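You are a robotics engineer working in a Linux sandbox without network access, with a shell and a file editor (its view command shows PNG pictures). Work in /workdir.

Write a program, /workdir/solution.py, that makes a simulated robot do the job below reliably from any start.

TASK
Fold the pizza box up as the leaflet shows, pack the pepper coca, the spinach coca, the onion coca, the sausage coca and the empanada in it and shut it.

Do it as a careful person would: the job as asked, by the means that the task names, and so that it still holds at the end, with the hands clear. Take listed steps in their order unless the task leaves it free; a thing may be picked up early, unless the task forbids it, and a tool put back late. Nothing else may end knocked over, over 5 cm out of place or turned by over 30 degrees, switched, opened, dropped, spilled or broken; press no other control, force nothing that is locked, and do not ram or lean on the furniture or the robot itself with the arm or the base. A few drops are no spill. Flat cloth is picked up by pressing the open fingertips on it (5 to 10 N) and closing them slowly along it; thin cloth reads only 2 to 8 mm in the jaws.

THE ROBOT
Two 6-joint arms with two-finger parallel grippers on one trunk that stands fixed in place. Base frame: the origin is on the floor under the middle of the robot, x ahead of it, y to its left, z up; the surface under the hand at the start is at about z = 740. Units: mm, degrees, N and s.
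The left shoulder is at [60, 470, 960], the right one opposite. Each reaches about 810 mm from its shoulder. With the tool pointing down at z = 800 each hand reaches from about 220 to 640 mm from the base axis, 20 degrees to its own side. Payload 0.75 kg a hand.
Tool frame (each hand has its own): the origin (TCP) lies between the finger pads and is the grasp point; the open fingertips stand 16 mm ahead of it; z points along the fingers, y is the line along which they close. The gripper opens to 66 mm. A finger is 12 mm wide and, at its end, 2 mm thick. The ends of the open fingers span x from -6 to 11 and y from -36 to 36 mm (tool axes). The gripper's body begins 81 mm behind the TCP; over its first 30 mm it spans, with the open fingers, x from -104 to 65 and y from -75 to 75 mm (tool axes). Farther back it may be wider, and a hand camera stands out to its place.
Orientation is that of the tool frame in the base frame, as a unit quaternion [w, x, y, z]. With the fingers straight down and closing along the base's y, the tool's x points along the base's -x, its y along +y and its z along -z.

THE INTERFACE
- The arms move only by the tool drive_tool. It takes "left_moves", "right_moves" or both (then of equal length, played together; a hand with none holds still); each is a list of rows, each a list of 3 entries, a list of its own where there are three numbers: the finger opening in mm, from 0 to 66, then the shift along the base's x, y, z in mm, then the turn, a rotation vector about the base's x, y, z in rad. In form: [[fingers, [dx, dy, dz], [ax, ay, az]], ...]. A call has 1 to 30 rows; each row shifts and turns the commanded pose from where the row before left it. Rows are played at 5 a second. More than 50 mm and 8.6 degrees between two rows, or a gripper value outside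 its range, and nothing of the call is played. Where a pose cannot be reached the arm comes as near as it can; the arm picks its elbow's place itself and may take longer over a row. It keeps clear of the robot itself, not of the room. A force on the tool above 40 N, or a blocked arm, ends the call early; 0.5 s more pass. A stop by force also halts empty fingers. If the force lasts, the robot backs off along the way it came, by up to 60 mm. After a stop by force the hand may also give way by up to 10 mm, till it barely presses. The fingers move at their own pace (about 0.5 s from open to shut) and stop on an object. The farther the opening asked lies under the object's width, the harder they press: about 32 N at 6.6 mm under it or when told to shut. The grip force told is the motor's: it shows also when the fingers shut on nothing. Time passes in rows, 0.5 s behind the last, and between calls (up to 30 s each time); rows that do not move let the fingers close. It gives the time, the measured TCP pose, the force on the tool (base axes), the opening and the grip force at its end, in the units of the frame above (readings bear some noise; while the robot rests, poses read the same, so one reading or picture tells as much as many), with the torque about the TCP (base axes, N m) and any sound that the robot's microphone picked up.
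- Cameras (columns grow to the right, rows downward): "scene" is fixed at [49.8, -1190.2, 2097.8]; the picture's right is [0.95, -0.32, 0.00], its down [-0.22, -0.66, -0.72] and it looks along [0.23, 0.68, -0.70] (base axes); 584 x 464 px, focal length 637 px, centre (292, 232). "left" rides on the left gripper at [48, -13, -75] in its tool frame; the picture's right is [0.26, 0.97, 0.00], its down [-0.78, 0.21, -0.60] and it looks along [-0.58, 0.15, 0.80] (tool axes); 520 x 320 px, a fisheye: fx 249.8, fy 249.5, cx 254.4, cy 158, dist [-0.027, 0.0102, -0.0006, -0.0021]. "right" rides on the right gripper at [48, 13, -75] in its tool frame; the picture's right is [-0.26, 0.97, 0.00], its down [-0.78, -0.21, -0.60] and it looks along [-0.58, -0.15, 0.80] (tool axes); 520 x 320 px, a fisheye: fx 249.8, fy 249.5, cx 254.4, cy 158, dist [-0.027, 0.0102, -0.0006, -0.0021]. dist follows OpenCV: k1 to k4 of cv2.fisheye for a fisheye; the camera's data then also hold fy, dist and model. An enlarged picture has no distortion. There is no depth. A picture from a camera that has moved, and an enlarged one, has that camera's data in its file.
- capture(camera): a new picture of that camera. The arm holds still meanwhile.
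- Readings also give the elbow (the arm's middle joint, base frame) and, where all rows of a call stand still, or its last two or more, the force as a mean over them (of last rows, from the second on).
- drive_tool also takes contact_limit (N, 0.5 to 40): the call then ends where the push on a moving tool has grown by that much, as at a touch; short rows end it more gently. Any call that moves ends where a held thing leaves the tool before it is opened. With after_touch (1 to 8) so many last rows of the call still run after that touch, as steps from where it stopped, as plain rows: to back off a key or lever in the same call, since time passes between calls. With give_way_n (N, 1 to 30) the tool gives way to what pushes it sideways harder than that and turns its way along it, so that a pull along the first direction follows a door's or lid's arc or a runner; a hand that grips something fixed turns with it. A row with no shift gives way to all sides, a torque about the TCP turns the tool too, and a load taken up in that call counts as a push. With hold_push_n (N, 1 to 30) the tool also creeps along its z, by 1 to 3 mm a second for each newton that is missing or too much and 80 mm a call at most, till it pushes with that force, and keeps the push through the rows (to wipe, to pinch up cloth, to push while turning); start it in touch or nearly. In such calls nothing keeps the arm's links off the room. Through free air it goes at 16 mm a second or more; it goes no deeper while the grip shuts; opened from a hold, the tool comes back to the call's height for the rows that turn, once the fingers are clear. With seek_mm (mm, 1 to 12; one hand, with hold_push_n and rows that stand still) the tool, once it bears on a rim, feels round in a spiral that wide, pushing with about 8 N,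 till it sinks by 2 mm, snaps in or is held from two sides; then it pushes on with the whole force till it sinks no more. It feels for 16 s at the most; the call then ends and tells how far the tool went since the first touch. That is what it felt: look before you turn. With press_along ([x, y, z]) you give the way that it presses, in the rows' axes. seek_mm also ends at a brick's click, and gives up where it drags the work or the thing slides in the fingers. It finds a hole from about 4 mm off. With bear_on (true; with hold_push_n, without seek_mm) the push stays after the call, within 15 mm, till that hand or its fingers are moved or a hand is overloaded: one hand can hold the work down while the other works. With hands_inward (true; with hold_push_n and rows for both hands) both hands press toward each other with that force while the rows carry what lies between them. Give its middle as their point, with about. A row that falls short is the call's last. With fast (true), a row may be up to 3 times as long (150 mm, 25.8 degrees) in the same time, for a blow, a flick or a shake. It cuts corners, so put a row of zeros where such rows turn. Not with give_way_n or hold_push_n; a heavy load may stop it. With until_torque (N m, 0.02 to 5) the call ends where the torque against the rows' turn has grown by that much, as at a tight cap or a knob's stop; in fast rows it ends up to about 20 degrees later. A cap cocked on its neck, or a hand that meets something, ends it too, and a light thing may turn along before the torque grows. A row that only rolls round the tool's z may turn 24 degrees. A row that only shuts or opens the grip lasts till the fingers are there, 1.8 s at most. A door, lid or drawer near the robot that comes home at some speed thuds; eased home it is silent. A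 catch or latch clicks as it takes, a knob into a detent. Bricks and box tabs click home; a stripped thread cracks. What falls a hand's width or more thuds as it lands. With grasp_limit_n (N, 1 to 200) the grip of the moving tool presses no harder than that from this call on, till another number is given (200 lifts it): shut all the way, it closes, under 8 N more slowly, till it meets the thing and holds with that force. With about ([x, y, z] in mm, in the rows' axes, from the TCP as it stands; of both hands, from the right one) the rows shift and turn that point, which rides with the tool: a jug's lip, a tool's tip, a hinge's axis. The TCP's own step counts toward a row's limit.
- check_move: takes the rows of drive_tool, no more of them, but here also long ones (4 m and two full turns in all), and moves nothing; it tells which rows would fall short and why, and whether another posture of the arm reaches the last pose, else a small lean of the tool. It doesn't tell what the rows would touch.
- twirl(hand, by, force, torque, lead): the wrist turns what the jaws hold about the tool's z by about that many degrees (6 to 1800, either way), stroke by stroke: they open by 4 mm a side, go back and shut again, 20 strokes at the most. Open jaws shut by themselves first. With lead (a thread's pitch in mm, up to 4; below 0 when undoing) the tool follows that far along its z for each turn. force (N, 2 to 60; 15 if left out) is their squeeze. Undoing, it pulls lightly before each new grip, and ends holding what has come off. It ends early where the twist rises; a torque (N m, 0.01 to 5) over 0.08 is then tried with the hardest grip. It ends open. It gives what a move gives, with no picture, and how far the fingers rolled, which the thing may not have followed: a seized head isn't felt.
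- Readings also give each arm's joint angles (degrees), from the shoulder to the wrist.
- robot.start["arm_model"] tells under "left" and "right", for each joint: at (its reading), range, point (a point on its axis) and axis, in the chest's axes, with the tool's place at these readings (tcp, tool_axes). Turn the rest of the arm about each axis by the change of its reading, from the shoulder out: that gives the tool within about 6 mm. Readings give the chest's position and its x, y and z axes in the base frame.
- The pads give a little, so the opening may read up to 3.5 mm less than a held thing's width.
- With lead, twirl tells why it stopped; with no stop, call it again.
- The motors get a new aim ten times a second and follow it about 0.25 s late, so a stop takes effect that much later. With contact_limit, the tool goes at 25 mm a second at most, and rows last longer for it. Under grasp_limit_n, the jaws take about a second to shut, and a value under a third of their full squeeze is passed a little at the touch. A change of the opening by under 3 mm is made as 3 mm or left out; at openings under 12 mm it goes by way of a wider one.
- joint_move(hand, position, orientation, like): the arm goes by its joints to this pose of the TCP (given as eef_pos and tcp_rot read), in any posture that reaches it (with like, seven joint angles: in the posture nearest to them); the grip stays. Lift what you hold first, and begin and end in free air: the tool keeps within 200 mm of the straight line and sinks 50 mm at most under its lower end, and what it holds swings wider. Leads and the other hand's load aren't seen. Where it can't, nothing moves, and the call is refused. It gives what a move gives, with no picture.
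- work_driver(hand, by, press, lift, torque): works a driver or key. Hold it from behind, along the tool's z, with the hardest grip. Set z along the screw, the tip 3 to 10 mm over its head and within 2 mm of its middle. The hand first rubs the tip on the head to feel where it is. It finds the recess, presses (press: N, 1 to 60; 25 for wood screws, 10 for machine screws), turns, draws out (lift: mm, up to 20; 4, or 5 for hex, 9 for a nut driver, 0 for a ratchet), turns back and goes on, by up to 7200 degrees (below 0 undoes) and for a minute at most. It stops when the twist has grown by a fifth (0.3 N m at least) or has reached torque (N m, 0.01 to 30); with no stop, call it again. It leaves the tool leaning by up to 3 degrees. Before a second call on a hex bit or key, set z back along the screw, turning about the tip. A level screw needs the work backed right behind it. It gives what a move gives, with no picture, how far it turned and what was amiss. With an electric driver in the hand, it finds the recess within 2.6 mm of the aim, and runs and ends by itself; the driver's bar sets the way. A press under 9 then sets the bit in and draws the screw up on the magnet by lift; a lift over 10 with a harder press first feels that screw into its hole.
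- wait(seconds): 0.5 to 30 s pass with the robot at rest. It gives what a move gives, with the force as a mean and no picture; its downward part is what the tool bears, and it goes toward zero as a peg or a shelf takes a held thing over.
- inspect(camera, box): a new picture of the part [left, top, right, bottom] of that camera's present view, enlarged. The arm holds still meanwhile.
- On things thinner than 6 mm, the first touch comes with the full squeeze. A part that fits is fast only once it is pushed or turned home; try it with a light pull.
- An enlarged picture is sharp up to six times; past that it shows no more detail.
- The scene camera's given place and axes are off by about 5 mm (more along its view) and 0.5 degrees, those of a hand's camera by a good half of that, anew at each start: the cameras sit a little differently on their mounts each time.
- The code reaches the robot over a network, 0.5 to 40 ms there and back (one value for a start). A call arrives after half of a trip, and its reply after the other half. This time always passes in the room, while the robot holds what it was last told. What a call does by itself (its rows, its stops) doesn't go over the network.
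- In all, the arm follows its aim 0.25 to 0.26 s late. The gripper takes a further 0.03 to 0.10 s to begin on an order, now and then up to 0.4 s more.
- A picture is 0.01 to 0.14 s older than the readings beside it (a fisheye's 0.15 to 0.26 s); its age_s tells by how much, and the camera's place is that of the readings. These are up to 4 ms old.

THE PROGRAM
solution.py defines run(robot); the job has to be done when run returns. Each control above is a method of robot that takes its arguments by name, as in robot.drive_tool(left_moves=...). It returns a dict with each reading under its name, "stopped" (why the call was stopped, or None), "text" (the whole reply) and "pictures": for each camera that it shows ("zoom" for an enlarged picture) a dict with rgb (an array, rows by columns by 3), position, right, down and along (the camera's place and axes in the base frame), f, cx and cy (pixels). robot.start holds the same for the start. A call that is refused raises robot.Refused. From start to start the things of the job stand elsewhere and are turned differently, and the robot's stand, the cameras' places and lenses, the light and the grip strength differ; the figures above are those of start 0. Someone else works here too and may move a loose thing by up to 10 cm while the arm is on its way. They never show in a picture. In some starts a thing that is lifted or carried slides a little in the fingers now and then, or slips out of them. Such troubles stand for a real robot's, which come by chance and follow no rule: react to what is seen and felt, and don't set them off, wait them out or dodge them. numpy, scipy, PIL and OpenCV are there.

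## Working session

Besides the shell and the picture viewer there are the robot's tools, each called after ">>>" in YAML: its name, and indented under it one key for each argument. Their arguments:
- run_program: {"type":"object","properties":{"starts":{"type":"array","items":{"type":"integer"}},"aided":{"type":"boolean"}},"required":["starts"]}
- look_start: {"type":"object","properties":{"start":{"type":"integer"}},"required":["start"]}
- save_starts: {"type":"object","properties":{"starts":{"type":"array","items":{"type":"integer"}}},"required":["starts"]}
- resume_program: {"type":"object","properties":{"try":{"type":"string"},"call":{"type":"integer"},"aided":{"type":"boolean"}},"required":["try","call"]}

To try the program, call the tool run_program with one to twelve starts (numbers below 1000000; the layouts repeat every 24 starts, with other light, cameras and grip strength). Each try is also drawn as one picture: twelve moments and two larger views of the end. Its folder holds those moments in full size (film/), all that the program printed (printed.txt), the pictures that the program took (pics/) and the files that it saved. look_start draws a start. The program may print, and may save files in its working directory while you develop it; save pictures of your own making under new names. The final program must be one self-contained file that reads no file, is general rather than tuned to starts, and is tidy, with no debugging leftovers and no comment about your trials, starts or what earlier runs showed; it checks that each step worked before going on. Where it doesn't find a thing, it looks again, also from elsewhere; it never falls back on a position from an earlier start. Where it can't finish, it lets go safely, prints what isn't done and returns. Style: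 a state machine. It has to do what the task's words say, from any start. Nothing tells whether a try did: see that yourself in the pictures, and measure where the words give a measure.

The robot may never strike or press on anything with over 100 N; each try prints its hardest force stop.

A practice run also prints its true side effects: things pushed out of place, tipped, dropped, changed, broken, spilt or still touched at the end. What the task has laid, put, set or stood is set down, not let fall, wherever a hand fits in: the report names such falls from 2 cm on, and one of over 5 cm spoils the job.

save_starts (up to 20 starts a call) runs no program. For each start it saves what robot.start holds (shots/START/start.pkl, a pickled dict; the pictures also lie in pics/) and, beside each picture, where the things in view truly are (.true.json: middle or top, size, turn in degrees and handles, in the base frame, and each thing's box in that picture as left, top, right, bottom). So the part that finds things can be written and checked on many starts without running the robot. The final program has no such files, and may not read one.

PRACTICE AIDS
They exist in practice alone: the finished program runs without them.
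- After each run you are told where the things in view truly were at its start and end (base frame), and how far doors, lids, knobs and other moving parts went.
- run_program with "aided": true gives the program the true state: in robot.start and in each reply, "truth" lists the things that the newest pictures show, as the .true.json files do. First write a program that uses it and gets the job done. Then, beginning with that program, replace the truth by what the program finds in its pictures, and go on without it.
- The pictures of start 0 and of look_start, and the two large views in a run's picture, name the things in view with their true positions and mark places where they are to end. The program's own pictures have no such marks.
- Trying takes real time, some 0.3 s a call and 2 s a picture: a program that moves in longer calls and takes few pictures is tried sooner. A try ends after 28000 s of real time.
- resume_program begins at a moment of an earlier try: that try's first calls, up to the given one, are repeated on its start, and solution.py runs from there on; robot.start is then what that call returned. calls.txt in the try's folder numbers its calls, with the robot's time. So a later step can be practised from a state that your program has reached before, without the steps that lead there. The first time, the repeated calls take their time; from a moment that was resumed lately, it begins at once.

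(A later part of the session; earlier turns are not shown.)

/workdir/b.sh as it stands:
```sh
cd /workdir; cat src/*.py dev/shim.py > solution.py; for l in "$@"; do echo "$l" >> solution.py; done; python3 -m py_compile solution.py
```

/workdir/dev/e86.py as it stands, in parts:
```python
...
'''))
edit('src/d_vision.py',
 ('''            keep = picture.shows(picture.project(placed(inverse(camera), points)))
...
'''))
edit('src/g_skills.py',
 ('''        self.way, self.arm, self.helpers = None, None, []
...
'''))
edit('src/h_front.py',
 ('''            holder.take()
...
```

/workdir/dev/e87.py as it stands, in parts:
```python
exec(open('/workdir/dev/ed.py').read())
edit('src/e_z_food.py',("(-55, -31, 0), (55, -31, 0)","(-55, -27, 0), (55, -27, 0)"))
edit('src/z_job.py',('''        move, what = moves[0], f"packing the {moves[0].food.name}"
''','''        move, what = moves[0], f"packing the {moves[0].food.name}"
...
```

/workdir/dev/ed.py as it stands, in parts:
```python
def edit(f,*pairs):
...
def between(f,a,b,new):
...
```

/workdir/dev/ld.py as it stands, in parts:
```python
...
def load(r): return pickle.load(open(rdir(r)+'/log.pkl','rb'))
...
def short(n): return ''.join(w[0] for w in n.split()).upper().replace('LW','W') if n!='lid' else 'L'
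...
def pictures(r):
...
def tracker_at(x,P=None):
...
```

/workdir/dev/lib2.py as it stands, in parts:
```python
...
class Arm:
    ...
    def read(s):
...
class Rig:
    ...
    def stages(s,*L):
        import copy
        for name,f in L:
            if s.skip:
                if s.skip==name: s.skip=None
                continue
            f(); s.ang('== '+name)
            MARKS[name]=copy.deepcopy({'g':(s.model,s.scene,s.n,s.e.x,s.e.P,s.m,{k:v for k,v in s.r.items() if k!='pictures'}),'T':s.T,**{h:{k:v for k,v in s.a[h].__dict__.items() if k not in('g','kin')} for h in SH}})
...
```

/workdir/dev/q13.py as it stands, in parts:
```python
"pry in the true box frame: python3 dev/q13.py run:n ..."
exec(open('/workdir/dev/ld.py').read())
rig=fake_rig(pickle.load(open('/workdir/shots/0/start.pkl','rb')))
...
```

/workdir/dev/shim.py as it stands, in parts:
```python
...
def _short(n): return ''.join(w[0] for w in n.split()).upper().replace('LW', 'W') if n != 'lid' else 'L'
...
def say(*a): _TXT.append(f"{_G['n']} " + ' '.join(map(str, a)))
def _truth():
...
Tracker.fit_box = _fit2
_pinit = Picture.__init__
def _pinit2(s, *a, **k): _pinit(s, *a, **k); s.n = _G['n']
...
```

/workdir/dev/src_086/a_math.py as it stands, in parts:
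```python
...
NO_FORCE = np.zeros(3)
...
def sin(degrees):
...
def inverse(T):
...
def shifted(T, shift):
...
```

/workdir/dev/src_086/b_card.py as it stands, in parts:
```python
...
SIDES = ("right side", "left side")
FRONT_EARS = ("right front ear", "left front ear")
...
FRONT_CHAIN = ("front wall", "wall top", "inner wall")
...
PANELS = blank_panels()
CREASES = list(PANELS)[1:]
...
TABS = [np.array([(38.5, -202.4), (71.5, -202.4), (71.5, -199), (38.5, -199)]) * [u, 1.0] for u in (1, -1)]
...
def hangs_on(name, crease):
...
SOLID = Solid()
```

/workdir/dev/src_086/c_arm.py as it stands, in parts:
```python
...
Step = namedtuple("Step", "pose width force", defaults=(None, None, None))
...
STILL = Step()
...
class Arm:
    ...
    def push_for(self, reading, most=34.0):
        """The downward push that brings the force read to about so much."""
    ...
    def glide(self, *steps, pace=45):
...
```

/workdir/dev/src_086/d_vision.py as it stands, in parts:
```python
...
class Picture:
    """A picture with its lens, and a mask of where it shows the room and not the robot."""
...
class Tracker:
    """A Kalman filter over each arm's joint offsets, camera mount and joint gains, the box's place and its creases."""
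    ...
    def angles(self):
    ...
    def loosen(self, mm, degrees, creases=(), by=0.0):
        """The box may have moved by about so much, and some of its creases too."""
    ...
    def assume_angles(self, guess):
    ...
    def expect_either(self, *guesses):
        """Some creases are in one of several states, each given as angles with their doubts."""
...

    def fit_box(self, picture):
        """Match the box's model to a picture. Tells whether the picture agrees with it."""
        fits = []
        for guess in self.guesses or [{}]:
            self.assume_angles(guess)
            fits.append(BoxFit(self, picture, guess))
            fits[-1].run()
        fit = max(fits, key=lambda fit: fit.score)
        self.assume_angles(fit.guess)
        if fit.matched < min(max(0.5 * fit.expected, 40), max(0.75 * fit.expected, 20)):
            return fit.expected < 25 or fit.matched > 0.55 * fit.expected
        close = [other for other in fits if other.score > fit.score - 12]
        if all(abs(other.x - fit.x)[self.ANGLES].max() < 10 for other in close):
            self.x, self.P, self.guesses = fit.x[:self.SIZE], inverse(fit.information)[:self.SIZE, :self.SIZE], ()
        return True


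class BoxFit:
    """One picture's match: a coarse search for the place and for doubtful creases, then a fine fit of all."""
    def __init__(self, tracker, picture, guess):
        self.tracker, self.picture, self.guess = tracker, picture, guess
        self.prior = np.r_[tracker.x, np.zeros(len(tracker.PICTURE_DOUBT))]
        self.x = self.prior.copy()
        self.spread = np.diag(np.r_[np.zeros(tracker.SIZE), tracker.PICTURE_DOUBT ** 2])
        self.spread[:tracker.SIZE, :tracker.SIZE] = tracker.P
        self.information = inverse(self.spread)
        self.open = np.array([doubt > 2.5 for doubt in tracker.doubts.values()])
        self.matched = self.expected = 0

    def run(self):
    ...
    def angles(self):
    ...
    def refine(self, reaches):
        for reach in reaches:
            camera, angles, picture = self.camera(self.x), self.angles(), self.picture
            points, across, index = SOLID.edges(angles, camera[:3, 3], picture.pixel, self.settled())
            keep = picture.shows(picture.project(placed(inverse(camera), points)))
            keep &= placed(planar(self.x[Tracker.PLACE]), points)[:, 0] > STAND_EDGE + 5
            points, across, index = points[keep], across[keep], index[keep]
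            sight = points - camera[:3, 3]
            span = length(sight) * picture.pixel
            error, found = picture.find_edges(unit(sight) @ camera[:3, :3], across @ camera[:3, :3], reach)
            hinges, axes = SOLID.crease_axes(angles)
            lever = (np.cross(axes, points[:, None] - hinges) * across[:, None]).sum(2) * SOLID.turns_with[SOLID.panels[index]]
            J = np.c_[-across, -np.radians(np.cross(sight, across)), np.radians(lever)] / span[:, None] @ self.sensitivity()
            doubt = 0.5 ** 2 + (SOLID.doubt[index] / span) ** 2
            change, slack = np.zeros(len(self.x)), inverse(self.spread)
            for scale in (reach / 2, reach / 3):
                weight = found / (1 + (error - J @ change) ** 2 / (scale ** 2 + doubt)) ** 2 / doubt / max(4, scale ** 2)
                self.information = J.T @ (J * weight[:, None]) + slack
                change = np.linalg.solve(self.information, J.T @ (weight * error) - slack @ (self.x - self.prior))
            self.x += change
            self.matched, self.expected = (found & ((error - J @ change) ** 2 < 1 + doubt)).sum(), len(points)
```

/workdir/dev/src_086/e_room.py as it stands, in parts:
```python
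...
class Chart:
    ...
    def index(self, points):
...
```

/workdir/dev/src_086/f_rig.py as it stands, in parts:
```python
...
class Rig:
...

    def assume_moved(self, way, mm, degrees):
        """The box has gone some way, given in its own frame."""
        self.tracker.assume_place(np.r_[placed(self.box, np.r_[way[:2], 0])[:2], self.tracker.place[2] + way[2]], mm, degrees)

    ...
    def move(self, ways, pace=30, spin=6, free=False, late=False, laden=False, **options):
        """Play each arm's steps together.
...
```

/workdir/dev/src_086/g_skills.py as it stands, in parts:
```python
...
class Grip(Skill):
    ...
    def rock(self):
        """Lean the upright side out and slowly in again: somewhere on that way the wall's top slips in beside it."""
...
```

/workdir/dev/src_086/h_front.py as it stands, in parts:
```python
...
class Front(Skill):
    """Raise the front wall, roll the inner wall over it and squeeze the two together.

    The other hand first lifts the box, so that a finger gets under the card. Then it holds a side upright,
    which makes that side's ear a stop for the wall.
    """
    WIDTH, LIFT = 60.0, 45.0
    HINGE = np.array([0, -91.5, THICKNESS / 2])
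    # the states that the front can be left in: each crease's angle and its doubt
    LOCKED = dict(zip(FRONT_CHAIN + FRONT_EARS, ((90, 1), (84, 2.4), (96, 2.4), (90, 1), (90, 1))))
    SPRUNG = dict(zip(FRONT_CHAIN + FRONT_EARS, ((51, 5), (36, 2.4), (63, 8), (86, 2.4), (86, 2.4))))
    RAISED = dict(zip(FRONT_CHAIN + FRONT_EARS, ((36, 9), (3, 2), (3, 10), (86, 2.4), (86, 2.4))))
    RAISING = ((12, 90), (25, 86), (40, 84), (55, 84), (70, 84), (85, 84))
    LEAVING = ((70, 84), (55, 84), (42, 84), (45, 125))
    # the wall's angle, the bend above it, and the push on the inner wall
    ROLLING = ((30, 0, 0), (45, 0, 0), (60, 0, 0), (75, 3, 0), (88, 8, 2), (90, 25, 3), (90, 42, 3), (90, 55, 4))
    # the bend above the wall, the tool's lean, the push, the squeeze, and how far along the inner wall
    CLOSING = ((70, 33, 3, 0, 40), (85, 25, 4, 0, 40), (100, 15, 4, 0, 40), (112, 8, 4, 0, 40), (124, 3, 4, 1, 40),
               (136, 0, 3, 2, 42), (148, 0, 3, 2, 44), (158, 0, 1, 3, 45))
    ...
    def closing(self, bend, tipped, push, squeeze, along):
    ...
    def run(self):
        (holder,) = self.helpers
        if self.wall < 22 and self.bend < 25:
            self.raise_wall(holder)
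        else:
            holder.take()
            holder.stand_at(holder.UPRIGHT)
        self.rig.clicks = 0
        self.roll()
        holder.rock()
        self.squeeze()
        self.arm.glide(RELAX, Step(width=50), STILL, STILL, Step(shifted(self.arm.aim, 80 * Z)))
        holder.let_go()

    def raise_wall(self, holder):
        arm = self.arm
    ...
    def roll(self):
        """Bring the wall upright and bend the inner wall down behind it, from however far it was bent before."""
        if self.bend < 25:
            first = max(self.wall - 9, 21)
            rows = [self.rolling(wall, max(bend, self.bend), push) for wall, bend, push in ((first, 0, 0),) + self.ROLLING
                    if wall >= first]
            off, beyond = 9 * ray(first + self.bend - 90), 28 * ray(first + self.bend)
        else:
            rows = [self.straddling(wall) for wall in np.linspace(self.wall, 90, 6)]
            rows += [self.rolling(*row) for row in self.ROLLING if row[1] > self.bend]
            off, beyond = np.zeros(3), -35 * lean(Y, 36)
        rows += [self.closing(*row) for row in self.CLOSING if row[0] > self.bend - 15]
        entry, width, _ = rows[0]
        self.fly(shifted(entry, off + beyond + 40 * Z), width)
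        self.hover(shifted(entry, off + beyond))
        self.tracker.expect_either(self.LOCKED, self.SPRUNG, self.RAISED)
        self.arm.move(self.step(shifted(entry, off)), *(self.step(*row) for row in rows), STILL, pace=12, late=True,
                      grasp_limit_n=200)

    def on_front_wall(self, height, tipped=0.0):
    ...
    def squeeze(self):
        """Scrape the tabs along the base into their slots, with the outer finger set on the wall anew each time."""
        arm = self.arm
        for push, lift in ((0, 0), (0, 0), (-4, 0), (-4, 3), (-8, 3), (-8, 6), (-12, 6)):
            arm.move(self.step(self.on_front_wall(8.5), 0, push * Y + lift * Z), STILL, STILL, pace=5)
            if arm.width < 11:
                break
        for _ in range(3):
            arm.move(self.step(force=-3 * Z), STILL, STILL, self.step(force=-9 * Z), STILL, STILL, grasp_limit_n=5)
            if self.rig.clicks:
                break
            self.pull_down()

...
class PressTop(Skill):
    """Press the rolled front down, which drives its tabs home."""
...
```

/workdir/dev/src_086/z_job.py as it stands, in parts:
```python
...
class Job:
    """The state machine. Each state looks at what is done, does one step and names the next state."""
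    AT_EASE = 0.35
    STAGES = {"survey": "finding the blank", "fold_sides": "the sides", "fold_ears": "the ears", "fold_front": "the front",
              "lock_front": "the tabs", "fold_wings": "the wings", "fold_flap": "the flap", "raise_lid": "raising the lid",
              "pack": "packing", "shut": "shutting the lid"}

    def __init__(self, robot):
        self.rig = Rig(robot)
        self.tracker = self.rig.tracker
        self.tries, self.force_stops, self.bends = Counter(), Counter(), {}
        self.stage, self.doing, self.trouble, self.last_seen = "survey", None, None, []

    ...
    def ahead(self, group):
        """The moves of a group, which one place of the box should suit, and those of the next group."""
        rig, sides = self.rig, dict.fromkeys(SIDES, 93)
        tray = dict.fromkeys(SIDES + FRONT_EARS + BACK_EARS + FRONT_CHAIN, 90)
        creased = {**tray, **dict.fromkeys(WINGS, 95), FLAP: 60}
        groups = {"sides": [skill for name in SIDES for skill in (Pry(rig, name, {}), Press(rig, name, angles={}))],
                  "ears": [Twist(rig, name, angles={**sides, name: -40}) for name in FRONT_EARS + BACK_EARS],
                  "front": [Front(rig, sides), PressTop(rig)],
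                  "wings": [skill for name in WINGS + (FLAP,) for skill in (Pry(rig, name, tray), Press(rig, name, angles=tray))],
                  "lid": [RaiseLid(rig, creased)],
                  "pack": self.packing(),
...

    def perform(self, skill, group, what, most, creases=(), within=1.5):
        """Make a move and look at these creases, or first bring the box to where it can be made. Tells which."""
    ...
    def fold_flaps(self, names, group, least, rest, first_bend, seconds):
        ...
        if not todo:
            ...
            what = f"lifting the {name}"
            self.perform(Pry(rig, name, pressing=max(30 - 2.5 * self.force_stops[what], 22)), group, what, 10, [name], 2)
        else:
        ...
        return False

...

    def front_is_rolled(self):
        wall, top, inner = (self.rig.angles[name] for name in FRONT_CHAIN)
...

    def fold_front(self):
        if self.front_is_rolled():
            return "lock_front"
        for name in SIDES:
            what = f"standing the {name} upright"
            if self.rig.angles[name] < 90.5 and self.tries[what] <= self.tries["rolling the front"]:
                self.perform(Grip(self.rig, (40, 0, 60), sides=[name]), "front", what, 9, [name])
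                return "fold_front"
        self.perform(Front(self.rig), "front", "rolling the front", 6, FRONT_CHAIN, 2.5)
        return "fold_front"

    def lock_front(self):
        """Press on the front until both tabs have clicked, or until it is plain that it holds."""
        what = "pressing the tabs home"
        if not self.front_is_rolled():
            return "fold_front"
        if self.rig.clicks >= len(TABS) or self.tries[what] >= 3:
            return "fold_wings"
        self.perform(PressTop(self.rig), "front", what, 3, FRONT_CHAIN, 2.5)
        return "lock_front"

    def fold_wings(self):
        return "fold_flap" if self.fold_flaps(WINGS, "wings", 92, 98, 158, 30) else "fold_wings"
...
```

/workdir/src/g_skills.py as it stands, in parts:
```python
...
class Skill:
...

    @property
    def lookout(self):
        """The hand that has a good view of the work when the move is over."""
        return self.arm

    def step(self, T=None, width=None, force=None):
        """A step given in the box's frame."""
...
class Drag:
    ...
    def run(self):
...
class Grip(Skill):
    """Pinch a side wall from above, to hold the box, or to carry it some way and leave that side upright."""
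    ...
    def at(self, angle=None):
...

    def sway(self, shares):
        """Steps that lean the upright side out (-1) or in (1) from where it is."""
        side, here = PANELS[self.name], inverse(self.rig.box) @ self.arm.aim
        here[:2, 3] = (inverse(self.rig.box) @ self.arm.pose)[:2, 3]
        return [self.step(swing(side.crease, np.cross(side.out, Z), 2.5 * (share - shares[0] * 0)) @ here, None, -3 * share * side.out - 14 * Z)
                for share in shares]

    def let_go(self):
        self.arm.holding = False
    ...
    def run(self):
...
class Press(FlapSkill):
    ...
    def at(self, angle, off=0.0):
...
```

```bash
cd /workdir; cat > /tmp/e2.py <<'EOF'
exec(open('/workdir/dev/ed.py').read())
between('src/g_skills.py','    def sway(self, shares):','    def let_go(self):','''    def sway(self, shares):
        """Steps that lean the upright side out (-1) or in (1), wherever the box has slid to."""
        slid = (inverse(self.rig.box) @ self.arm.pose - self.at(self.UPRIGHT))[:3, 3] * [1, 1, 0]
        return [self.step(shifted(self.at(self.UPRIGHT + 2.5 * share), slid), None, -3 * share * PANELS[self.name].out - 14 * Z)
                for share in shares]

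''')
edit('src/h_front.py',
('''((51, 5), (36, 2.4), (63, 8),''','''((51, 5), (44, 7), (65, 8),'''),
('''        self.rig.clicks = 0
        self.roll()
        holder.rock()
        self.squeeze()
        self.arm.glide(''','''        self.roll()
        self.squeeze()
        self.seat(holder)
        self.tracker.loosen(5, 2.5, SIDES, 1)
        if self.rig.is_locked:
            self.tracker.expect_either(self.LOCKED)
        self.arm.glide('''),
('''        rows += [self.closing(*row) for row in self.CLOSING if row[0] > self.bend - 15]''',
 '''        rows += [self.closing(*row) for row in self.CLOSING if row[0] > min(self.bend - 15, 150)]'''))
between('src/h_front.py','        for _ in range(3):\n            arm.move(self.step(force=-3',None,'''
    def seat(self, holder):
        """Get the tabs home. A side that is not quite upright is in their way, so the other hand sways the one it holds."""
        for first, last in ((0, 0), (-1, 1), (1, -1), (-1, 0.5), (0.5, -0.5)):
            self.arm.move(self.step(force=-3 * Z), STILL, STILL, self.step(force=-9 * Z), STILL, STILL, grasp_limit_n=5)
            if self.rig.is_locked:
                break
            self.pull_down(holder, np.linspace(first, last, 28))

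    def pull_down(self, holder, sways):
        """Take the two walls higher up and rock them, which works the inner one down."""
        arm = self.arm
        arm.move(Step(None, arm.width + 6, NO_FORCE), STILL, self.step(self.on_front_wall(24)), pace=5)
        arm.move(Step(width=0), STILL, STILL, grasp_limit_n=200)
        self.rig.move({arm: [self.step(self.on_front_wall(22), None, -14 * Z), STILL], holder.arm: holder.sway(sways[:1])}, 5)
        down = arm.push_for(30, 24)
        rocking = [self.step(self.on_front_wall(22 - 3 * share, 6 * sin(1260 * share)), None, down)
                   for share in np.linspace(0, 1, len(sways) + 1)[1:]]
        self.rig.move({arm: rocking + [STILL], holder.arm: holder.sway(sways)}, spin=5)
''')
edit('src/f_rig.py',('''    def assume_moved(self''','''    @property
    def is_locked(self):
        return self.clicks >= len(TABS)

    def assume_moved(self'''))
between('src/z_job.py','    def front_is_rolled(self):','    def fold_wings(self):','''    def fold_front(self):
        """Done when both tabs have clicked, or when the front has stayed rolled through several tries."""
        rig, what = self.rig, "rolling the front"
        wall, top, inner = (rig.angles[name] for name in FRONT_CHAIN)
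        rolled = wall > 84 and top + inner > 165
        if rig.is_locked or rolled and self.tries[what] >= 4:
            self.tracker.assume_angles(Front.LOCKED)
            return "fold_wings"
        if wall < 15 and min(rig.angles[name] for name in FRONT_EARS) < 75:
            return "fold_ears"
        for name in SIDES:
            standing = f"standing the {name} upright"
            if rig.angles[name] < 90.5 and not rolled and self.tries[standing] <= self.tries[what]:
                self.perform(Grip(rig, (40, 0, 60), sides=[name]), "front", standing, 9, [name])
                return "fold_front"
        self.perform(Front(rig), "front", what, 7, FRONT_CHAIN, 2.5)
        return "fold_front"

''')
edit('src/z_job.py',('''              "lock_front": "the tabs", "fold_wings"''','''              "fold_wings"'''),
('''[Front(rig, sides), PressTop(rig)]''','''[Front(rig, sides)]'''),
('''pressing=max(30 - 2.5 * self.force_stops[what], 22))''','''pressing=30 - 2.5 * (self.force_stops[what] % 3))'''))
edit('src/d_vision.py',
('''        self.assume_angles(fit.guess)
        if fit.matched <''','''        self.assume_angles(fit.guess)
        if fit.contradicted:
            fit = self.second_thought(fit)
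        if fit.matched <'''),
('''        close = [other for other in fits if other.score > fit.score - 12]
''','''        close = [other for other in fits if other.score > fit.score - 12]
'''),
('''    def fit_box(self, picture):''','''    def second_thought(self, fit):
        """Search anew for the panels that are not where they were thought to be, and give the better fit."""
        doubter = copy.deepcopy(self)
        doubter.assume_angles({name: (angle, 20) for name, angle in self.angles.items()
                               if any(hangs_on(name, crease) for crease in fit.contradicted)})
        other = BoxFit(doubter, fit.picture, fit.guess)
        other.run()
        return other if other.matched > fit.matched + 8 and other.score > fit.score + 20 else fit

    def fit_box(self, picture):'''),
('''        self.matched = self.expected = 0
''','''        self.matched, self.expected, self.contradicted = 0, 0, []
'''),
('''            self.matched, self.expected = (found & ((error - J @ change) ** 2 < 1 + doubt)).sum(), len(points)
''','''        met = found & ((error - J @ change) ** 2 < 1 + doubt)
        self.matched, self.expected = met.sum(), len(met)
        own = {name: met[SOLID.panels[index] == k] for k, name in enumerate(CREASES, 1)}
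        self.contradicted = [name for name, hits in own.items() if len(hits) >= 10 and hits.mean() < 0.35]
'''))
EOF
python3 /tmp/e2.py; head -30 src/a_math.py
```

```text
"""Folds a pizza box from its flat blank, packs five pastries in it and shuts it.

The hand cameras keep track of the box's place and of the angle of each crease, and of how far the arms
truly are from their readings. A state machine picks each next step from what they see.
Units: mm, degrees, N. Poses are 4 x 4 matrices.
"""
import re
from collections import Counter, namedtuple
from contextlib import suppress
from functools import cached_property, lru_cache
from itertools import islice, product

import cv2
import numpy as np
from scipy import ndimage
from scipy.spatial import cKDTree
from scipy.spatial.transform import Rotation

X, Y, Z = np.eye(3)
NO_FORCE = np.zeros(3)
TABLE = 740.0
FINGERTIP = 16.0
STAND_EDGE = 170.0  # the robot's stand overhangs the table up to this x


class Stopped(Exception):
    """A move ended early."""


class Stuck(Exception):
```

```bash
cd /workdir; python3 - <<'EOF'
exec(open('/workdir/dev/ed.py').read())
edit('src/a_math.py',('import re\n','import copy\nimport re\n'))
edit('src/z_job.py',('self.tracker.assume_angles(Front.LOCKED)','self.tracker.expect_either(Front.LOCKED)'))
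EOF
cat > dev/q14.py <<'EOF'
"second thoughts on logged looks: python3 dev/q14.py runs..."
exec(open('/workdir/dev/ld.py').read())
st=Tracker.second_thought; G={}
def st2(s,fit):
    o=st(s,fit); G['c']=(fit,o); return o
Tracker.second_thought=st2
for run in sys.argv[1:]:
    n=c=0; lastmsg=''
    for k,p in pictures(run):
        tr=tracker_at(k['x0'],k['P0']); tr.guesses=k['g0']; A=k['truth'][1]; G.clear(); ok=tr.fit_box(p); n+=1
        if 'c' in G:
            c+=1; f,o=G['c']
            if o is not f:
                a,b=f.x[39:39+len(CREASES)],o.x[39:39+len(CREASES)]; sd=np.sqrt(np.diag(inverse(o.information)))[39:]
                msg=' '.join(f"{short(m)}:{x:.0f}>{y:.0f}~{s:.0f}({A.get(m,0):.0f})" for m,x,y,s in zip(CREASES,a,b,sd) if abs(x-y)>2.5 or s>5 and f.spread[39+CREASES.index(m),39+CREASES.index(m)]<25)
                print(run[4:],k['n'],'' if ok else 'NOFIT',f"{f.matched}/{f.expected}>{o.matched}/{o.expected}",msg)
    print(run,n,'looks',c,'contradicted')
EOF
(timeout 560 python3 dev/q14.py 086_start36 086_start26 086_start27 086_start32 086_start38 086_start44 > /tmp/a.txt 2>&1 &  timeout 560 python3 dev/q14.py 086_start43 086_start31 086_start41 086_start46 086_start37 > /tmp/b.txt 2>&1; wait); cat /tmp/a.txt /tmp/b.txt | cut -c1-150
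```

```text
start36 154  79/111>106/113 RS:95>89~2(94) RBE:-33>-33~20(-34) LBE:-35>-1~1(-1)
start36 270  73/104>83/90 LFE:96>54~3(52)
start36 387  270/336>281/332 LBE:99>96~1(96)
086_start36 65 looks 10 contradicted
start26 271  226/289>252/289 LBE:-27>-42~1(-43)
start26 275  272/349>300/350 LBE:-27>-43~1(-43)
start26 291  173/248>191/232 RFE:91>91~20(92) LBE:-27>-44~1(-43)
086_start26 98 looks 19 contradicted
start27 827  147/189>174/205 LS:91>99~1(91) LFE:90>85~2(90) LBE:90>90~20(91)
086_start27 118 looks 4 contradicted
086_start32 99 looks 3 contradicted
086_start38 94 looks 9 contradicted
086_start44 95 looks 16 contradicted
start43 486  100/134>126/146 WT:84>47~8(53) IW:100>90~10(66)
start43 498  137/201>163/190 WT:84>49~8(53) IW:100>97~19(66)
start43 502  93/139>117/128 WT:84>52~8(53) IW:100>94~19(66)
start43 694  216/302>298/391 FW:89>43~2(44) WT:84>48~10(55) IW:101>74~10(66) LBE:97>103~2(97)
start43 717  90/175>124/136 FW:89>89~20(41) WT:84>84~20(55) IW:101>101~20(66) RS:91>88~1(92)
start43 824  75/111>84/90 FW:90>106~2(40) WT:84>84~20(53) IW:101>101~20(64)
086_start43 114 looks 29 contradicted
start31 410  33/46>45/47 LBE:97>91~2(97)
086_start31 123 looks 15 contradicted
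start41 342  187/242>203/233 RW:16>7~3(10) RBE:97>97~20(97)
start41 777  151/183>169/186 LS:91>96~1(91) LFE:90>81~2(90) LBE:90>90~20(95)
start41 781  153/187>165/189 LS:91>97~1(91) LFE:90>85~2(90) LBE:90>90~20(95)
086_start41 106 looks 18 contradicted
start46 334  234/283>246/284 RFE:84>89~1(86)
start46 338  165/203>176/199 RS:86>82~1(83) RBE:98>98~20(98)
start46 343  212/244>226/245 LBE:99>102~1(98)
086_start46 108 looks 4 contradicted
start37 268  191/244>216/252 LFE:94>87~1(87)
start37 295  181/261>202/269 LFE:94>87~1(87)
086_start37 77 looks 6 contradicted
```

```bash
cd /workdir; python3 - <<'EOF'
exec(open('/workdir/dev/ed.py').read())
between('src/d_vision.py','    def second_thought(self, fit):','    def fit_box(self, picture):','''    def second_thought(self, fit):
        """Search anew for each panel that is not where it was thought to be, and give the best fit."""
        for crease in fit.contradicted:
            doubter = copy.deepcopy(self)
            doubter.assume_angles({name: (angle, 20) for name, angle in self.angles.items() if hangs_on(name, crease)})
            other = BoxFit(doubter, fit.picture, fit.guess)
            other.run()
            if other.matched > fit.matched + 8 and other.score > fit.score + 20 and abs(other.x - fit.x)[self.ANGLES].max() > 12:
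                return other
        return fit

''')
edit('src/d_vision.py',('''        self.assume_angles(fit.guess)
        if fit.contradicted:
            fit = self.second_thought(fit)
''','''        self.assume_angles(fit.guess)
        fit = self.second_thought(fit)
'''),('and give the best fit."""','in case that fits far better."""'))
edit('dev/shim.py',('_pinit = Picture.__init__','''_sth = Tracker.second_thought
def _sth2(s, f):
    o = _sth(s, f)
    if o is not f: say('2ND', ' '.join(f"{_short(m)}:{a:.0f}>{b:.0f}({_truth()[1].get(m, 0):.0f})" for m, a, b in zip(CREASES, f.x[39:], o.x[39:]) if abs(a - b) > 3))
    return o
Tracker.second_thought = _sth2
_pinit = Picture.__init__'''))
EOF
cat dev/fake.py; cat b.sh; cat p.sh; cat dev/q7.py; for r in 26 27 31 32 38 41; do python3 dev/q7.py 086_start$r; done
```

```text
"offline dry run: ideal arms, no pictures; creases follow the priors"
import sys,pickle,time; st=int(sys.argv[1]); src=open('/workdir/solution.py').read(); exec(src)
import json,os; os.chdir('/tmp'); T={}
for c in ('scene','left','right'):
    for t in json.load(open(f'/workdir/shots/{st}/pics/000_{c}.true.json'))['things']: T[t['name']]=t
class Fake:
    class Refused(Exception): pass
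    def __init__(s): s.start=pickle.load(open(f'/workdir/shots/{st}/start.pkl','rb')); s.r={k:v for k,v in s.start.items() if k!='pictures'}
    def drive_tool(s,**kw):
        r=dict(s.r)
        for h in('left','right'):
            rows=kw.get(h+'_moves')
            if not rows: continue
            assert len(rows)<=30; p=np.array(r[h+'_eef_pos']); R=Rotation.from_quat(np.roll(r[h+'_tcp_rot'],-1))
            for w,d,a in rows: assert 0<=w<=66 and length(d)<50 and length(a)<.15; p=p+d; R=Rotation.from_rotvec(a)*R
            r[h+'_eef_pos']=p; r[h+'_tcp_rot']=np.roll(R.as_quat(),1); r[h+'_width']=max(w,3); r[h+'_grip_force']=10; r[h+'_contact_force']=[0,0,30]; r['time']+=len(rows)/5
        s.r=r; return r
    def wait(s,seconds): return s.r
JOINT_STIFFNESS*=1e4; JOINT_FRICTION*=0
def survey(s):
    b=T['pizza box']; s.tracker.assume_place([*b['centre'][:2],b['yaw']],1,.1); p=Picture(s.rig.robot.start['pictures']['scene']); s.rig.room.chart([(p,p.pose)],s.rig.box); s.rig.room.boards=[]
    for names,size in ((('pepper coca','spinach coca','onion coca'),(265,100)),(('sausage coca','empanada'),(180,100))):
        F=[np.array(T[n]['centre']) for n in names if n in T]
        if len(F)==len(names): d=F[-1]-F[0]; s.rig.room.boards.append((np.r_[np.mean(F,0)[:2],bearing(d[1],d[0])],size))
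    s.rig.room.update(); return 'fold_sides'
Job.survey=survey
def look(s,arm):
    s.tracker.P[36:,36:]=np.eye(17)*.01; s.tracker.guesses=(); return True
Rig.look=look
def after(cls,f):
    old=cls.run
    def run(s):
        say(cls.__name__,getattr(s,'name',''),s.arm.name,round(float(s.rig.comfort(s.arm,s.rig.box@np.array(s.outline()))),1)) if V else 0; old(s)
        for n,a in f(s).items(): s.tracker.assume_angle(n,a,.1)
    cls.run=run
V=len(sys.argv)>2
after(Pry,lambda s:{s.name:17}); after(Press,lambda s:{s.name:springback(s.goal)+7*(s.seconds>0),**{e:-40 for e in CREASES if PANELS[e].parent==s.name}}); after(Twist,lambda s:{s.name:86 if 'front' in s.name else 98})
after(Front,lambda s:{'front wall':90,'wall top':80,'inner wall':99}); after(PressTop,lambda s:{}); after(RaiseLid,lambda s:{}); after(Grip,lambda s:{}); after(Shut,lambda s:{'back wall':89,'lid':92})
if os.path.exists('/workdir/dev/fake2.py'): exec(open('/workdir/dev/fake2.py').read())
_p=print; print=lambda *a:0; run(Fake()); last=None; out=[]
for l in _TXT:
    w=l.split()
    if V: _p(l)
    elif '>' in w[1] and 'CRASH' not in l:
        if w[2:5]!=last: out.append(f"{w[1].split('>')[0].replace('fold_','')}({','.join(w[2:5])})"); last=w[2:5]
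    elif not V: out.append(l.strip().split('\n')[-1][-100:])
_p(st,*out)
cd /workdir; cat src/*.py dev/shim.py > solution.py; for l in "$@"; do echo "$l" >> solution.py; done; python3 -m py_compile solution.py
R=$(ls -d /workdir/runs/* | tail -${2:-1}); for r in $R; do echo "# $(basename $r)"; sed 's/  */ /g;s/\[ /[/g' $r/say.txt | cut -c1-170 | tail -${1:-60}; done
"foods in the box frame at the last time seen; grips"
exec(open('/workdir/dev/ld.py').read())
for r in sys.argv[1:]:
    L,K=load(r); last={}
    for l in L:
        b=l['truth'][0]
        for n,t in l['foods'].items(): last[n]=(l['n'],placed(inverse(planar(b[:3])),t['centre']),wrapped(2*(t['yaw']-b[2]))/2,t)
    print(r,'; '.join(f"{n[:3]} {k} {p.round().astype(int)} {y:.0f}" for n,(k,p,y,t) in last.items()))
    G=[(l['n'],l['where'].split('<')[:2],a,l['r'][a+'_width'],l['r'][a+'_grip_force']) for l in L if 'time' in l['r'] for a in ('left','right') if l['foods'] and 30<l['r'][a+'_width']<60 and l['r'][a+'_grip_force']>1 and l['n']>L[-1]['n']-160]
    print(' '.join(f"{g[0]}:{g[3]:.0f}/{g[4]:.1f}" for g in G))
print(t)
086_start26 pep 779 [  3 -29  13] 89; spi 779 [ 56 -29  13] -1; oni 779 [-55 -27  13] 0; sau 779 [-34  37  13] -90; emp 779 [37 42 13] -90
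628:40/3.2 629:40/2.9 630:40/2.8 631:40/3.1 632:40/2.9 634:40/2.9 635:40/3.2 636:40/2.8 637:40/3.5 650:40/3.1 651:40/3.1 652:40/2.5 653:40/2.7 655:40/3.2 656:40/2.9 657:40/3.5 658:40/2.9 671:39/4.4 672:39/4.2 673:39/3.8 674:39/3.7 675:39/4.1 677:39/4.1 678:39/3.9 679:39/4.3 680:39/4.1 694:40/3.4 695:40/3.4 696:40/3.2 697:40/3.1 698:40/3.2 700:40/2.8 701:40/3.4 702:40/2.8 703:40/3.8
{'name': 'empanada', 'centre': [351.0, 9.0, 753.0], 'size': [56.0, 46.0, 20.0], 'yaw': -93.0, 'tilt': 0, 'foot_top_z': [743.0, 763.0]}
086_start27 pep 830 [  0 -31  13] 89; spi 830 [ 51 -27  13] -1; oni 830 [-57 -27  13] 1; sau 830 [36 41 13] 89; emp 830 [-33  42  13] -90
680:41/2.0 681:41/2.0 682:41/2.5 683:41/1.8 684:41/1.6 686:41/2.2 687:41/1.6 688:41/2.4 689:41/2.1 702:40/3.1 703:40/3.0 704:40/2.8 705:40/3.4 706:40/2.4 708:40/3.1 709:40/2.3 710:40/2.7 711:40/2.5 723:39/3.8 724:39/3.4 725:39/3.6 726:39/3.5 728:39/3.9 729:39/4.1 730:39/3.2 731:39/3.4 744:41/1.9 745:41/2.8 746:41/1.8 747:41/2.1 748:41/2.6 750:41/2.1 751:41/2.4 752:41/1.9 753:41/1.6 765:40/8.0 766:39/4.0 767:39/3.8 768:39/3.9 769:39/4.1 770:39/4.1 772:39/4.1 773:39/4.1 774:39/3.6 775:39/4.1
{'name': 'empanada', 'centre': [432.0, 42.0, 753.0], 'size': [56.0, 46.0, 20.0], 'yaw': -90.0, 'tilt': 0, 'foot_top_z': [743.0, 763.0]}
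086_start31 pep 787 [  0 -29  13] -89; spi 787 [ 58 -27  13] 1; oni 787 [-57 -32  13] 1; sau 787 [34 40 13] -89; emp 787 [-34  40  13] -90
632:40/3.9 633:40/3.0 634:40/2.5 635:40/3.2 637:40/3.3 638:40/2.7 639:40/3.1 640:40/2.7 675:42/1.7 676:42/1.3 677:42/1.5 678:42/1.2 680:42/1.8 681:42/2.3 682:42/1.9 707:40/3.2 708:40/2.6 709:40/2.8 710:40/2.9 711:40/3.0 713:40/2.9 714:40/2.5 715:40/3.4 729:39/1.1 730:40/3.2 731:40/2.9 732:40/2.9 733:40/3.5 735:40/3.4 736:40/3.4 737:40/3.1 750:45/1.2 752:45/1.2
{'name': 'empanada', 'centre': [407.0, -126.0, 753.0], 'size': [56.0, 46.0, 20.0], 'yaw': -91.0, 'tilt': 0, 'foot_top_z': [743.0, 763.0]}
086_start32 pep 699 [  1 -30  13] -90; spi 699 [-53 -29  13] 1; oni 699 [ 54 -26  13] 0; sau 699 [-32  38  13] -90; emp 699 [36 41 13] -90
558:41/2.4 559:41/2.3 560:41/2.2 561:41/2.1 563:41/2.2 564:41/2.5 565:41/2.5 577:41/2.5 578:41/2.9 579:41/2.4 580:41/2.6 582:41/2.8 583:41/1.8 584:41/2.1 585:41/2.3 597:41/2.2 598:41/2.2 599:41/2.6 600:41/2.1 601:41/2.2 603:41/2.0 604:41/1.6 605:41/1.9 606:41/2.0 620:41/2.4 621:41/2.3 622:41/2.0 623:41/1.6 624:41/1.7 626:41/2.0 627:41/2.2 628:41/1.2 640:40/2.7 641:40/2.6 642:40/2.8 643:40/2.5 644:40/3.1 646:40/2.6 647:40/2.5 648:40/3.4
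{'name': 'empanada', 'centre': [331.0, 2.0, 753.0], 'size': [56.0, 46.0, 20.0], 'yaw': 90.0, 'tilt': 0, 'foot_top_z': [743.0, 763.0]}
086_start38 pep 663 [ -2 -26  13] -90; spi 663 [34 39 13] -89; oni 663 [-37  43  13] -89; sau 663 [ 53 -28  13] -1; emp 663 [-56 -28  13] 1
524:40/2.5 525:40/2.5 526:40/1.8 527:40/2.5 528:40/2.7 530:40/3.2 531:40/2.1 532:40/2.7 546:39/4.2 547:39/4.2 548:39/3.9 550:39/4.1 551:39/3.6 552:39/3.9 564:38/5.3 565:39/4.1 566:39/4.2 567:39/4.3 568:39/4.4 569:39/4.2 571:39/4.5 572:39/4.3 573:39/4.5 586:40/2.7 587:40/2.6 588:40/3.0 589:40/2.7 591:40/3.7 592:40/2.1 593:40/3.0 594:40/2.8 606:38/7.2 607:38/5.1 608:38/4.5 609:38/4.9 611:38/4.8 612:38/4.8 613:38/5.1 614:38/4.6
{'name': 'empanada', 'centre': [301.0, -27.0, 753.0], 'size': [56.0, 46.0, 20.0], 'yaw': 172.0, 'tilt': 0, 'foot_top_z': [743.0, 763.0]}
086_start41 pep 782 [  2 -28  13] -90; spi 782 [ 60 -30  13] 1; oni 782 [-56 -31  13] 1; sau 782 [34 36 13] -90; emp 782 [-36  40  13] -90
623:41/2.5 624:41/2.0 625:41/2.4 626:41/2.4 639:41/2.5 640:41/2.6 641:41/2.4 642:41/2.6 643:41/2.5 645:41/2.4 646:41/2.6 647:41/1.9 648:41/2.3 660:40/3.1 661:40/3.3 662:40/3.1 663:40/2.8 664:40/3.1 666:40/3.1 667:40/2.7 668:40/2.7 669:40/3.1 681:40/2.6 682:40/2.9 683:40/3.0 684:40/3.4 686:40/2.6 687:40/3.3 688:40/2.3 689:40/3.0 702:39/3.1 703:39/3.3 704:39/3.6 705:39/3.6 706:39/3.8 708:39/3.1 709:39/3.6 710:39/4.0 723:40/2.5 724:40/3.1 725:40/2.5 726:40/3.1 727:40/3.2 729:40/3.2 730:40/2.4 731:40/3.2
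{'name': 'empanada', 'centre': [394.0, 8.0, 753.0], 'size': [56.0, 46.0, 20.0], 'yaw': 90.0, 'tilt': 0, 'foot_top_z': [743.0, 763.0]}
```

```bash
cd /workdir; cat src/i_pack.py; python3 dev/tr.py 086_start27 760 768 | cut -c1-140;  python3 dev/tr.py 086_start38 601 609 | cut -c1-140; cat dev/fake2.py
```

```text
# ---------------------------------------------------------------- packing

class Pack(Skill):
    """Take a food lightly, by its long sides where the arm can, and bring it to a place (u, v, yaw) in the tray.

    It comes down where it has room on all sides, and closes up to its neighbours just above the floor.
    """
    SQUEEZE, ABOVE_BASE = 3.5, 4.0

    def __init__(self, rig, food, place):
        super().__init__(rig)
        self.food, self.others = food, rig.packed_but(food.name)
        self.place = roomiest(place, self.others, FREE_FLOOR, 6)
        self.landing = roomiest(self.place, self.others, WHOLE_FLOOR, 11)
        self.wary = True

    def ways(self):
        neighbours = self.others + free_places(self.others + [self.place])
        lying = [placed(planar(place, THICKNESS), FOOD_POINTS) for place in self.others]
        things = cKDTree(np.vstack([card_points(self.angles, ["base", "lid"])] + lying))
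        for heading, turned, tipped in product(range(0, 360, 90), range(0, 360, 90), range(-32, 33, 8)):
            self.setup(heading, turned, tipped)
            hands = hand_parts(self.outline()[0], self.span) + hand_parts(self.outline()[1], self.span + 8)
            hands += hand_parts(inverse(self.rig.box) @ self.picking(), self.opening)
            gap = min(things.query(np.vstack(hands), distance_upper_bound=8)[0].min(), 8)
            if gap > 3 and clearance(self.place + turned * Z, neighbours) > min(clearance(self.place, neighbours) - 1, 3):
                yield abs(tipped) / 70 + (heading % 180) / 300 + (turned % 180) / 900 + (8 - gap) / 15, heading, turned, tipped

    def setup(self, heading, turned, tipped):
        self.span = FOOD_SIZE[int(heading % 180 == 0)]
        self.opening = OPEN if self.rig.in_tray(self.food) is None else self.span + 8
        self.grasp = tip_at(Z * (4 + 5 * abs(sin(tipped))), leaning(turn(Z, heading)[:, 0], tipped))
        self.lying = planar(np.array([self.landing, self.place]) + turned * Z, THICKNESS + self.ABOVE_BASE)

    def picking(self):
        return self.food.pose @ self.grasp

    def outline(self):
        return self.lying @ self.grasp

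    @cached_property
    def picks(self):
        """For each way, the pose that takes the food."""
        return np.reshape([self.setup(*settings) or self.picking() for settings in self.table[0]], (-1, 1, 4, 4))

    def ratings(self, arm, boxes):
        clear = self.rig.comfort(arm, pose(45 * Z) @ self.picks) + 0.2
        upright = np.maximum(1 - 1.4 * self.table[1], 0.02)
        return np.minimum(super().ratings(arm, boxes), np.min([arm.ease(self.picks), clear, upright], 0))

    def run(self):
        self.rig.park(self.arm.other)
        self.aim_at_food()
        self.take()
        taken = self.arm.aim
        try:
            self.carry()
            self.lower()
        except Stopped:
            if self.has_food():
                self.put_back(taken)
            raise
        self.rig.set_down.add(self.food.name)
        self.let_go()

    def aim_at_food(self):
        """Look at the food from ever closer, and stay with it while it has hardly moved."""
        rig, arm, name = self.rig, self.arm, self.food.name
        rig.fly(arm, shifted(self.picking(), 85 * Z + 15 * self.picking()[:3, 0]))
        for closer in (True, False):
            picture = rig.picture(arm)
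            camera = self.tracker.camera(picture)
            found = find_foods(picture, camera, self.food.pose[:3, 3], 140).get(name)
            found = found and measure_food(picture, camera, found)
            if not found or found.score < LIKELY:
                del rig.foods[name]
                raise Stopped(f"the {name} is not where it was")
            levels = TABLE + np.array([0, BOARD, BOARD + 18] if rig.in_tray(found) is None else [THICKNESS, THICKNESS + 18])
            level = levels[abs(levels - found.z - 1).argmin()]
            moved = found.place - self.food.place
            moved[2] = wrapped(2 * moved[2]) / 2
            rig.foods[name] = self.food = found._replace(place=self.food.place + moved, z=np.clip(found.z, level - 3, level + 2))
            if length(moved) > (30 if closer else 12):
                raise Stopped(f"the {name} has been moved")
            arm.glide(Step(shifted(self.picking(), (42 if closer else 24) * Z), OPEN if closer else self.opening), pace=15)

    def has_food(self):
        return -14 < self.arm.width - self.span < 3

    def take(self):
        arm = self.arm
        arm.move(Step(self.picking()), STILL, pace=8)
        self.rig.set_down.discard(self.food.name)
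        arm.move(Step(width=0), STILL, STILL, STILL, grasp_limit_n=self.SQUEEZE)
        for _ in range(4):
            width = arm.width
            arm.move(STILL, STILL)
            if abs(arm.width - width) < 0.5:
                break
        if not self.has_food():
            raise Stopped(f"the {self.food.name} is not in the fingers")
        self.hold_as(self.food)

    def hold_as(self, food):
        """Take in where the food is in the fingers, which centre it and line it up between them."""
        off, closing = (inverse(food.pose) @ self.arm.pose - self.grasp)[:3, 3], self.grasp[:3, 1]
        self.grasp = shifted(self.grasp, off - closing * (off @ closing))

    def held(self):
        """Where the food in the fingers should be now."""
        T = self.arm.pose @ inverse(self.grasp)
        return self.food._replace(place=np.r_[T[:2, 3], bearing(T[1, 0], T[0, 0])], z=T[2, 3])

    def bring_over(self, T, height):
        arm, over = self.arm, shifted(T, height * Z)
        arm.move(*arm.route(over, None, self.rig.safe_height((arm.aim, over)) - 8), pace=25, free=True, laden=True)

    def carry(self):
        """Bring the food low over its place, and look there at it and at the box."""
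        rig, arm = self.rig, self.arm
        del rig.foods[self.food.name]
        arm.move(Step(shifted(arm.aim, 10 * Z)), Step(shifted(arm.aim, 45 * Z)), pace=15, laden=True)
        self.bring_over(rig.box @ self.outline()[0], 68)
        self.tracker.loosen(2.5, 1)
        if not self.look():
            self.bring_over(rig.box @ self.outline()[0], 140)
            self.tracker.loosen(40, 8)
            if not self.look() and self.wary:
                raise Stopped("the box is not where it was")

    def look(self):
        """See how the food sits in the fingers. Tells whether the box was found too."""
        picture = self.rig.picture(self.arm)
        if not self.has_food():
            raise Stopped(f"the {self.food.name} has slipped out")
        seen = measure_food(picture, self.tracker.camera(picture), self.held())
        if seen.score > LIKELY - 0.1:
            self.hold_as(seen._replace(z=min(seen.z, self.held().z)))
        picture.hide(self.tracker.camera(picture), [placed(self.held().pose, FOOD_POINTS)])
        return self.tracker.fit_box(picture)

    def lower(self):
        arm, (landing, placing) = self.arm, self.rig.box @ self.outline()
        self.bring_over(landing, 68)
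        arm.move(Step(shifted(landing, 24 * Z)), pace=12, free=True, laden=True)
        arm.move(Step(shifted(landing, 22 * Z)), Step(landing), STILL, pace=7, laden=True)
        if length(difference(arm.pose, landing)[:3]) > 9:
            raise Stopped(f"the {self.food.name} has not got to its place")
        if length(difference(arm.pose, placing)[:2]) > 2:
            arm.move(Step(placing), STILL, STILL, pace=2, laden=True)

    def put_back(self, taken):
        self.arm.move(Step(shifted(self.arm.aim, 20 * Z), 0), pace=10, laden=True)
        self.bring_over(taken, 45)
        self.arm.move(Step(shifted(taken, 3 * Z)), STILL, pace=7, laden=True)
        self.let_go()

    def let_go(self):
        arm = self.arm
        arm.move(Step(width=self.span + 8), STILL, STILL)
        arm.glide(Step(shifted(arm.aim, 25 * Z)), Step(shifted(arm.aim, 70 * Z)), pace=15)
        arm.glide(Step(shifted(arm.aim, 40 * Z + 20 * arm.aim[:3, 0]), OPEN))
761 aim_at_food:2312 t1870 box 401 82 -180 |r [10 643 54] miss[0 0 0] ff[0 0 0] F[-1 1 2] w66 G0
763 aim_at_food:2312 t1872 box 401 82 -180 |r [8 645 37] miss[0 0 0] ff[0 0 0] F[-1 1 1] w66 G0
764 take:2319 t1874 box 401 82 -180 |r [9 643 13] miss[-1 1 -1] ff[0 0 0] F[5 -1 10] w66 G0
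765 take:2321 t1877 box 401 82 -180 |r [6 645 13] miss[3 -1 0] ff[0 0 0] F[0 1 2] w40 G8
766 take:2324 t1878 box 401 82 -180 |r [6 645 13] miss[3 -1 0] ff[0 0 0] F[2 -1 4] w39 G4
767 take:2324 t1879 box 401 82 -180 |r [6 645 13] miss[3 -1 0] ff[0 0 0] F[2 -1 5] w39 G4
768 carry:2349 t1880 box 401 82 -180 |r [9 642 56] miss[0 2 1] ff[0 0 0] F[0 0 -5] w39 G4
602 aim_at_food:2312 t1461 box 363 -6 -9 |r [330 -391 49] miss[0 0 0] ff[0 0 0] F[9 2 -3] w66 G0
604 aim_at_food:2312 t1463 box 363 -6 -9 |r [332 -389 40] miss[0 0 0] ff[0 0 0] F[1 1 1] w66 G0
605 take:2319 t1465 box 363 -6 -9 |r [330 -392 10] miss[1 1 1] ff[0 0 0] F[-10 -3 2] w66 G0
606 take:2321 t1468 box 363 -6 -9 |r [333 -393 10] miss[-1 1 1] ff[0 0 0] F[5 1 4] w38 G7
607 take:2324 t1469 box 363 -6 -9 |r [333 -393 10] miss[-1 1 1] ff[0 0 0] F[6 2 3] w38 G5
608 carry:2349 t1471 box 363 -6 -9 |r [329 -393 49] miss[3 2 7] ff[0 0 0] F[2 0 -4] w38 G4
609 bring_over:2343 t1477 box 363 -6 -9
def _lf(s,arm,around,reach=190):
    for n in FOODS:
        if length(FP[n][:2]-around[:2])<reach:
            f=Food(1,n,np.r_[FP[n][:3]],FP[n][3])
            if s.is_well_packed(f): s.accept(f)
            else: s.foods[n]=f
FP={n:np.r_[T[n]['centre'][:2],T[n]['yaw'],750] for n in FOODS if n in T}
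if len(FP)<5:
    FP={}
    for f in __import__('glob').glob(f'/workdir/shots/{st}/pics/*.true.json'):
        for t in json.load(open(f))['things']:
            if t['name'] in FOODS: FP[t['name']]=np.r_[t['centre'][:2],t['yaw'],750]
    _hid=[n for n in FOODS if n not in FP]
    for n in _hid:
        if n in FOODS[:3]:
            i=FOODS.index(n); a,b=[k for k in range(3) if FOODS[k] in FP][:2] if sum(FOODS[k] in FP for k in range(3))>1 else (None,None)
            FP[n]=FP[FOODS[a]]+(FP[FOODS[b]]-FP[FOODS[a]])*[1,1,0,0]*(i-a)/(b-a) if a is not None else [FP[k] for k in FOODS[:3] if k in FP][0]+[45*(i+1),0,0,0]
        else: FP[n]=[FP[k] for k in FOODS[3:] if k in FP][0]+[-80,0,0,0]
Rig.look_for_foods=_lf
def _run(s):
    n=s.food.name; c=float(s.arm.ease(s.picking()[None])); say('Pack',n,s.arm.name,s.way.settings,round(c,1),round(s.way.merit,1)) if V else 0
    _TXT.append(f"0 {n[:3]}:{s.way.settings[0]}/{s.way.settings[1]}/{s.way.settings[2]}/{c:.1f}") if not V else 0
    s.rig.fly(s.arm,shifted(s.picking(),85*Z)); s.rig.fly(s.arm,shifted(s.rig.box@s.outline()[0],100*Z)); del s.rig.foods[n]; s.rig.set_down.add(n)
    FP[n]=np.r_[placed(s.rig.box,np.r_[s.place[:2],0])[:2],s.place[2]+s.way.settings[1]+s.tracker.place[2],743]
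Pack.run=_run
if os.environ.get('DBG'):
    _pk0=Job.packing
    def _packing(s):
        M=_pk0(s)
        for m in M:
            if m.food.name=='onion coca':
                a=s.rig.arms[0]; R=m.ratings(a,s.rig.box[None])[0]; E=a.ease(m.picks)
                say('onion',m.place,m.landing,[(tuple(t),round(e,1),round(r,1)) for t,e,r in zip(m.table[0],E.tolist(),R.tolist()) if e>0])
        return M
    Job.packing=_packing
if os.environ.get('DBG')=='2':
    def _packing(s):
        M=_pk0(s)
        for m in M:
            if m.food.name=='onion coca' and not s.rig.packed:
                a=s.rig.arms[0]
                for h,t in product(range(0,360,90),range(-40,41,8)):
                    m.setup(h,0,t); P=m.picking()[None]; U=pose(45*Z)@P
                    if a.ease(P)>-1: say('onion',h,t,a.ease(P).round(1),a.ease(U).round(1),s.rig.room.ease(U).round(1),s.rig.room.ease(P).round(1),a.linkage.joints(P[0]).round())
        return M
    Job.packing=_packing
```

```bash
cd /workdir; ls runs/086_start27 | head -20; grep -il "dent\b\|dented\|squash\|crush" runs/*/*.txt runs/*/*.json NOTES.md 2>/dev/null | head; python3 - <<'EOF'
exec(open('/workdir/dev/ld.py').read())
import glob,collections
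keys=collections.Counter(); G=[]
for d in sorted(glob.glob('/workdir/runs/08[2-6]*')):
    try: L,K=load(d.split('/')[-1])
    except Exception: continue
    for i,l in enumerate(L):
        for n,t in l.get('foods',{}).items(): keys[tuple(sorted(t))+(tuple(t['size']),)]+=1
        if l['where'].startswith('take') and 'time' in l['r'] and 'drive' in l:
            (a,D),=l['drive'].items()
            if D[3]==0 and L[i-1].get('drive',{}).get(a,[0]*4)[3]>40 and l['r'][a+'_width']>25: G.append((round(l['r']['time']-L[i-1]['r']['time'],1),round(l['r'][a+'_width'],1),round(l['r'][a+'_grip_force'],1),round(L[i+1]['r'].get(a+'_width',0),1),round(L[i+1]['r'].get(a+'_grip_force',0),1)))
print(keys); print(sorted(G,key=lambda g:-g[2])[:25], len(G))
EOF
```

```text
calls.txt
film
film.png
log.pkl
marks.pkl
pics
printed.txt
say.txt
solution.py
Counter({('centre', 'foot_top_z', 'name', 'size', 'tilt', 'yaw', (56.0, 46.0, 20.0)): 101576})
[(3.5, 37.4, 9.7, 37.2, 3.6), (4.1, 33.5, 9.2, 32.9, 3.9), (2.9, 40.3, 8.0, 38.9, 4.0), (3.3, 38.2, 7.2, 38.2, 5.1), (3.3, 40.0, 6.8, 39.9, 3.1), (3.6, 36.2, 6.3, 37.0, 3.7), (3.6, 34.8, 6.2, 35.1, 2.6), (2.7, 47.5, 5.7, 46.9, 4.0), (6.1, 39.0, 5.5, 39.0, 5.2), (3.2, 38.2, 5.3, 38.9, 4.1), (6.2, 64.3, 4.6, 64.3, 4.2), (3.9, 40.6, 4.6, 40.6, 3.7), (3.7, 38.4, 4.4, 38.4, 4.0), (3.2, 39.0, 4.4, 39.0, 4.2), (6.1, 47.4, 4.3, 47.4, 4.4), (2.7, 39.4, 4.2, 39.2, 3.9), (2.6, 40.3, 4.1, 40.3, 4.2), (2.8, 47.6, 4.0, 47.6, 3.9), (3.3, 40.0, 3.9, 39.7, 3.0), (3.0, 39.4, 3.8, 39.4, 3.4), (4.1, 34.4, 3.7, 34.4, 3.5), (2.2, 39.6, 3.6, 39.9, 3.2), (2.9, 47.9, 3.5, 47.9, 3.8), (3.8, 37.0, 3.5, 37.1, 3.2), (2.5, 39.8, 3.4, 39.8, 3.4)] 90
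```

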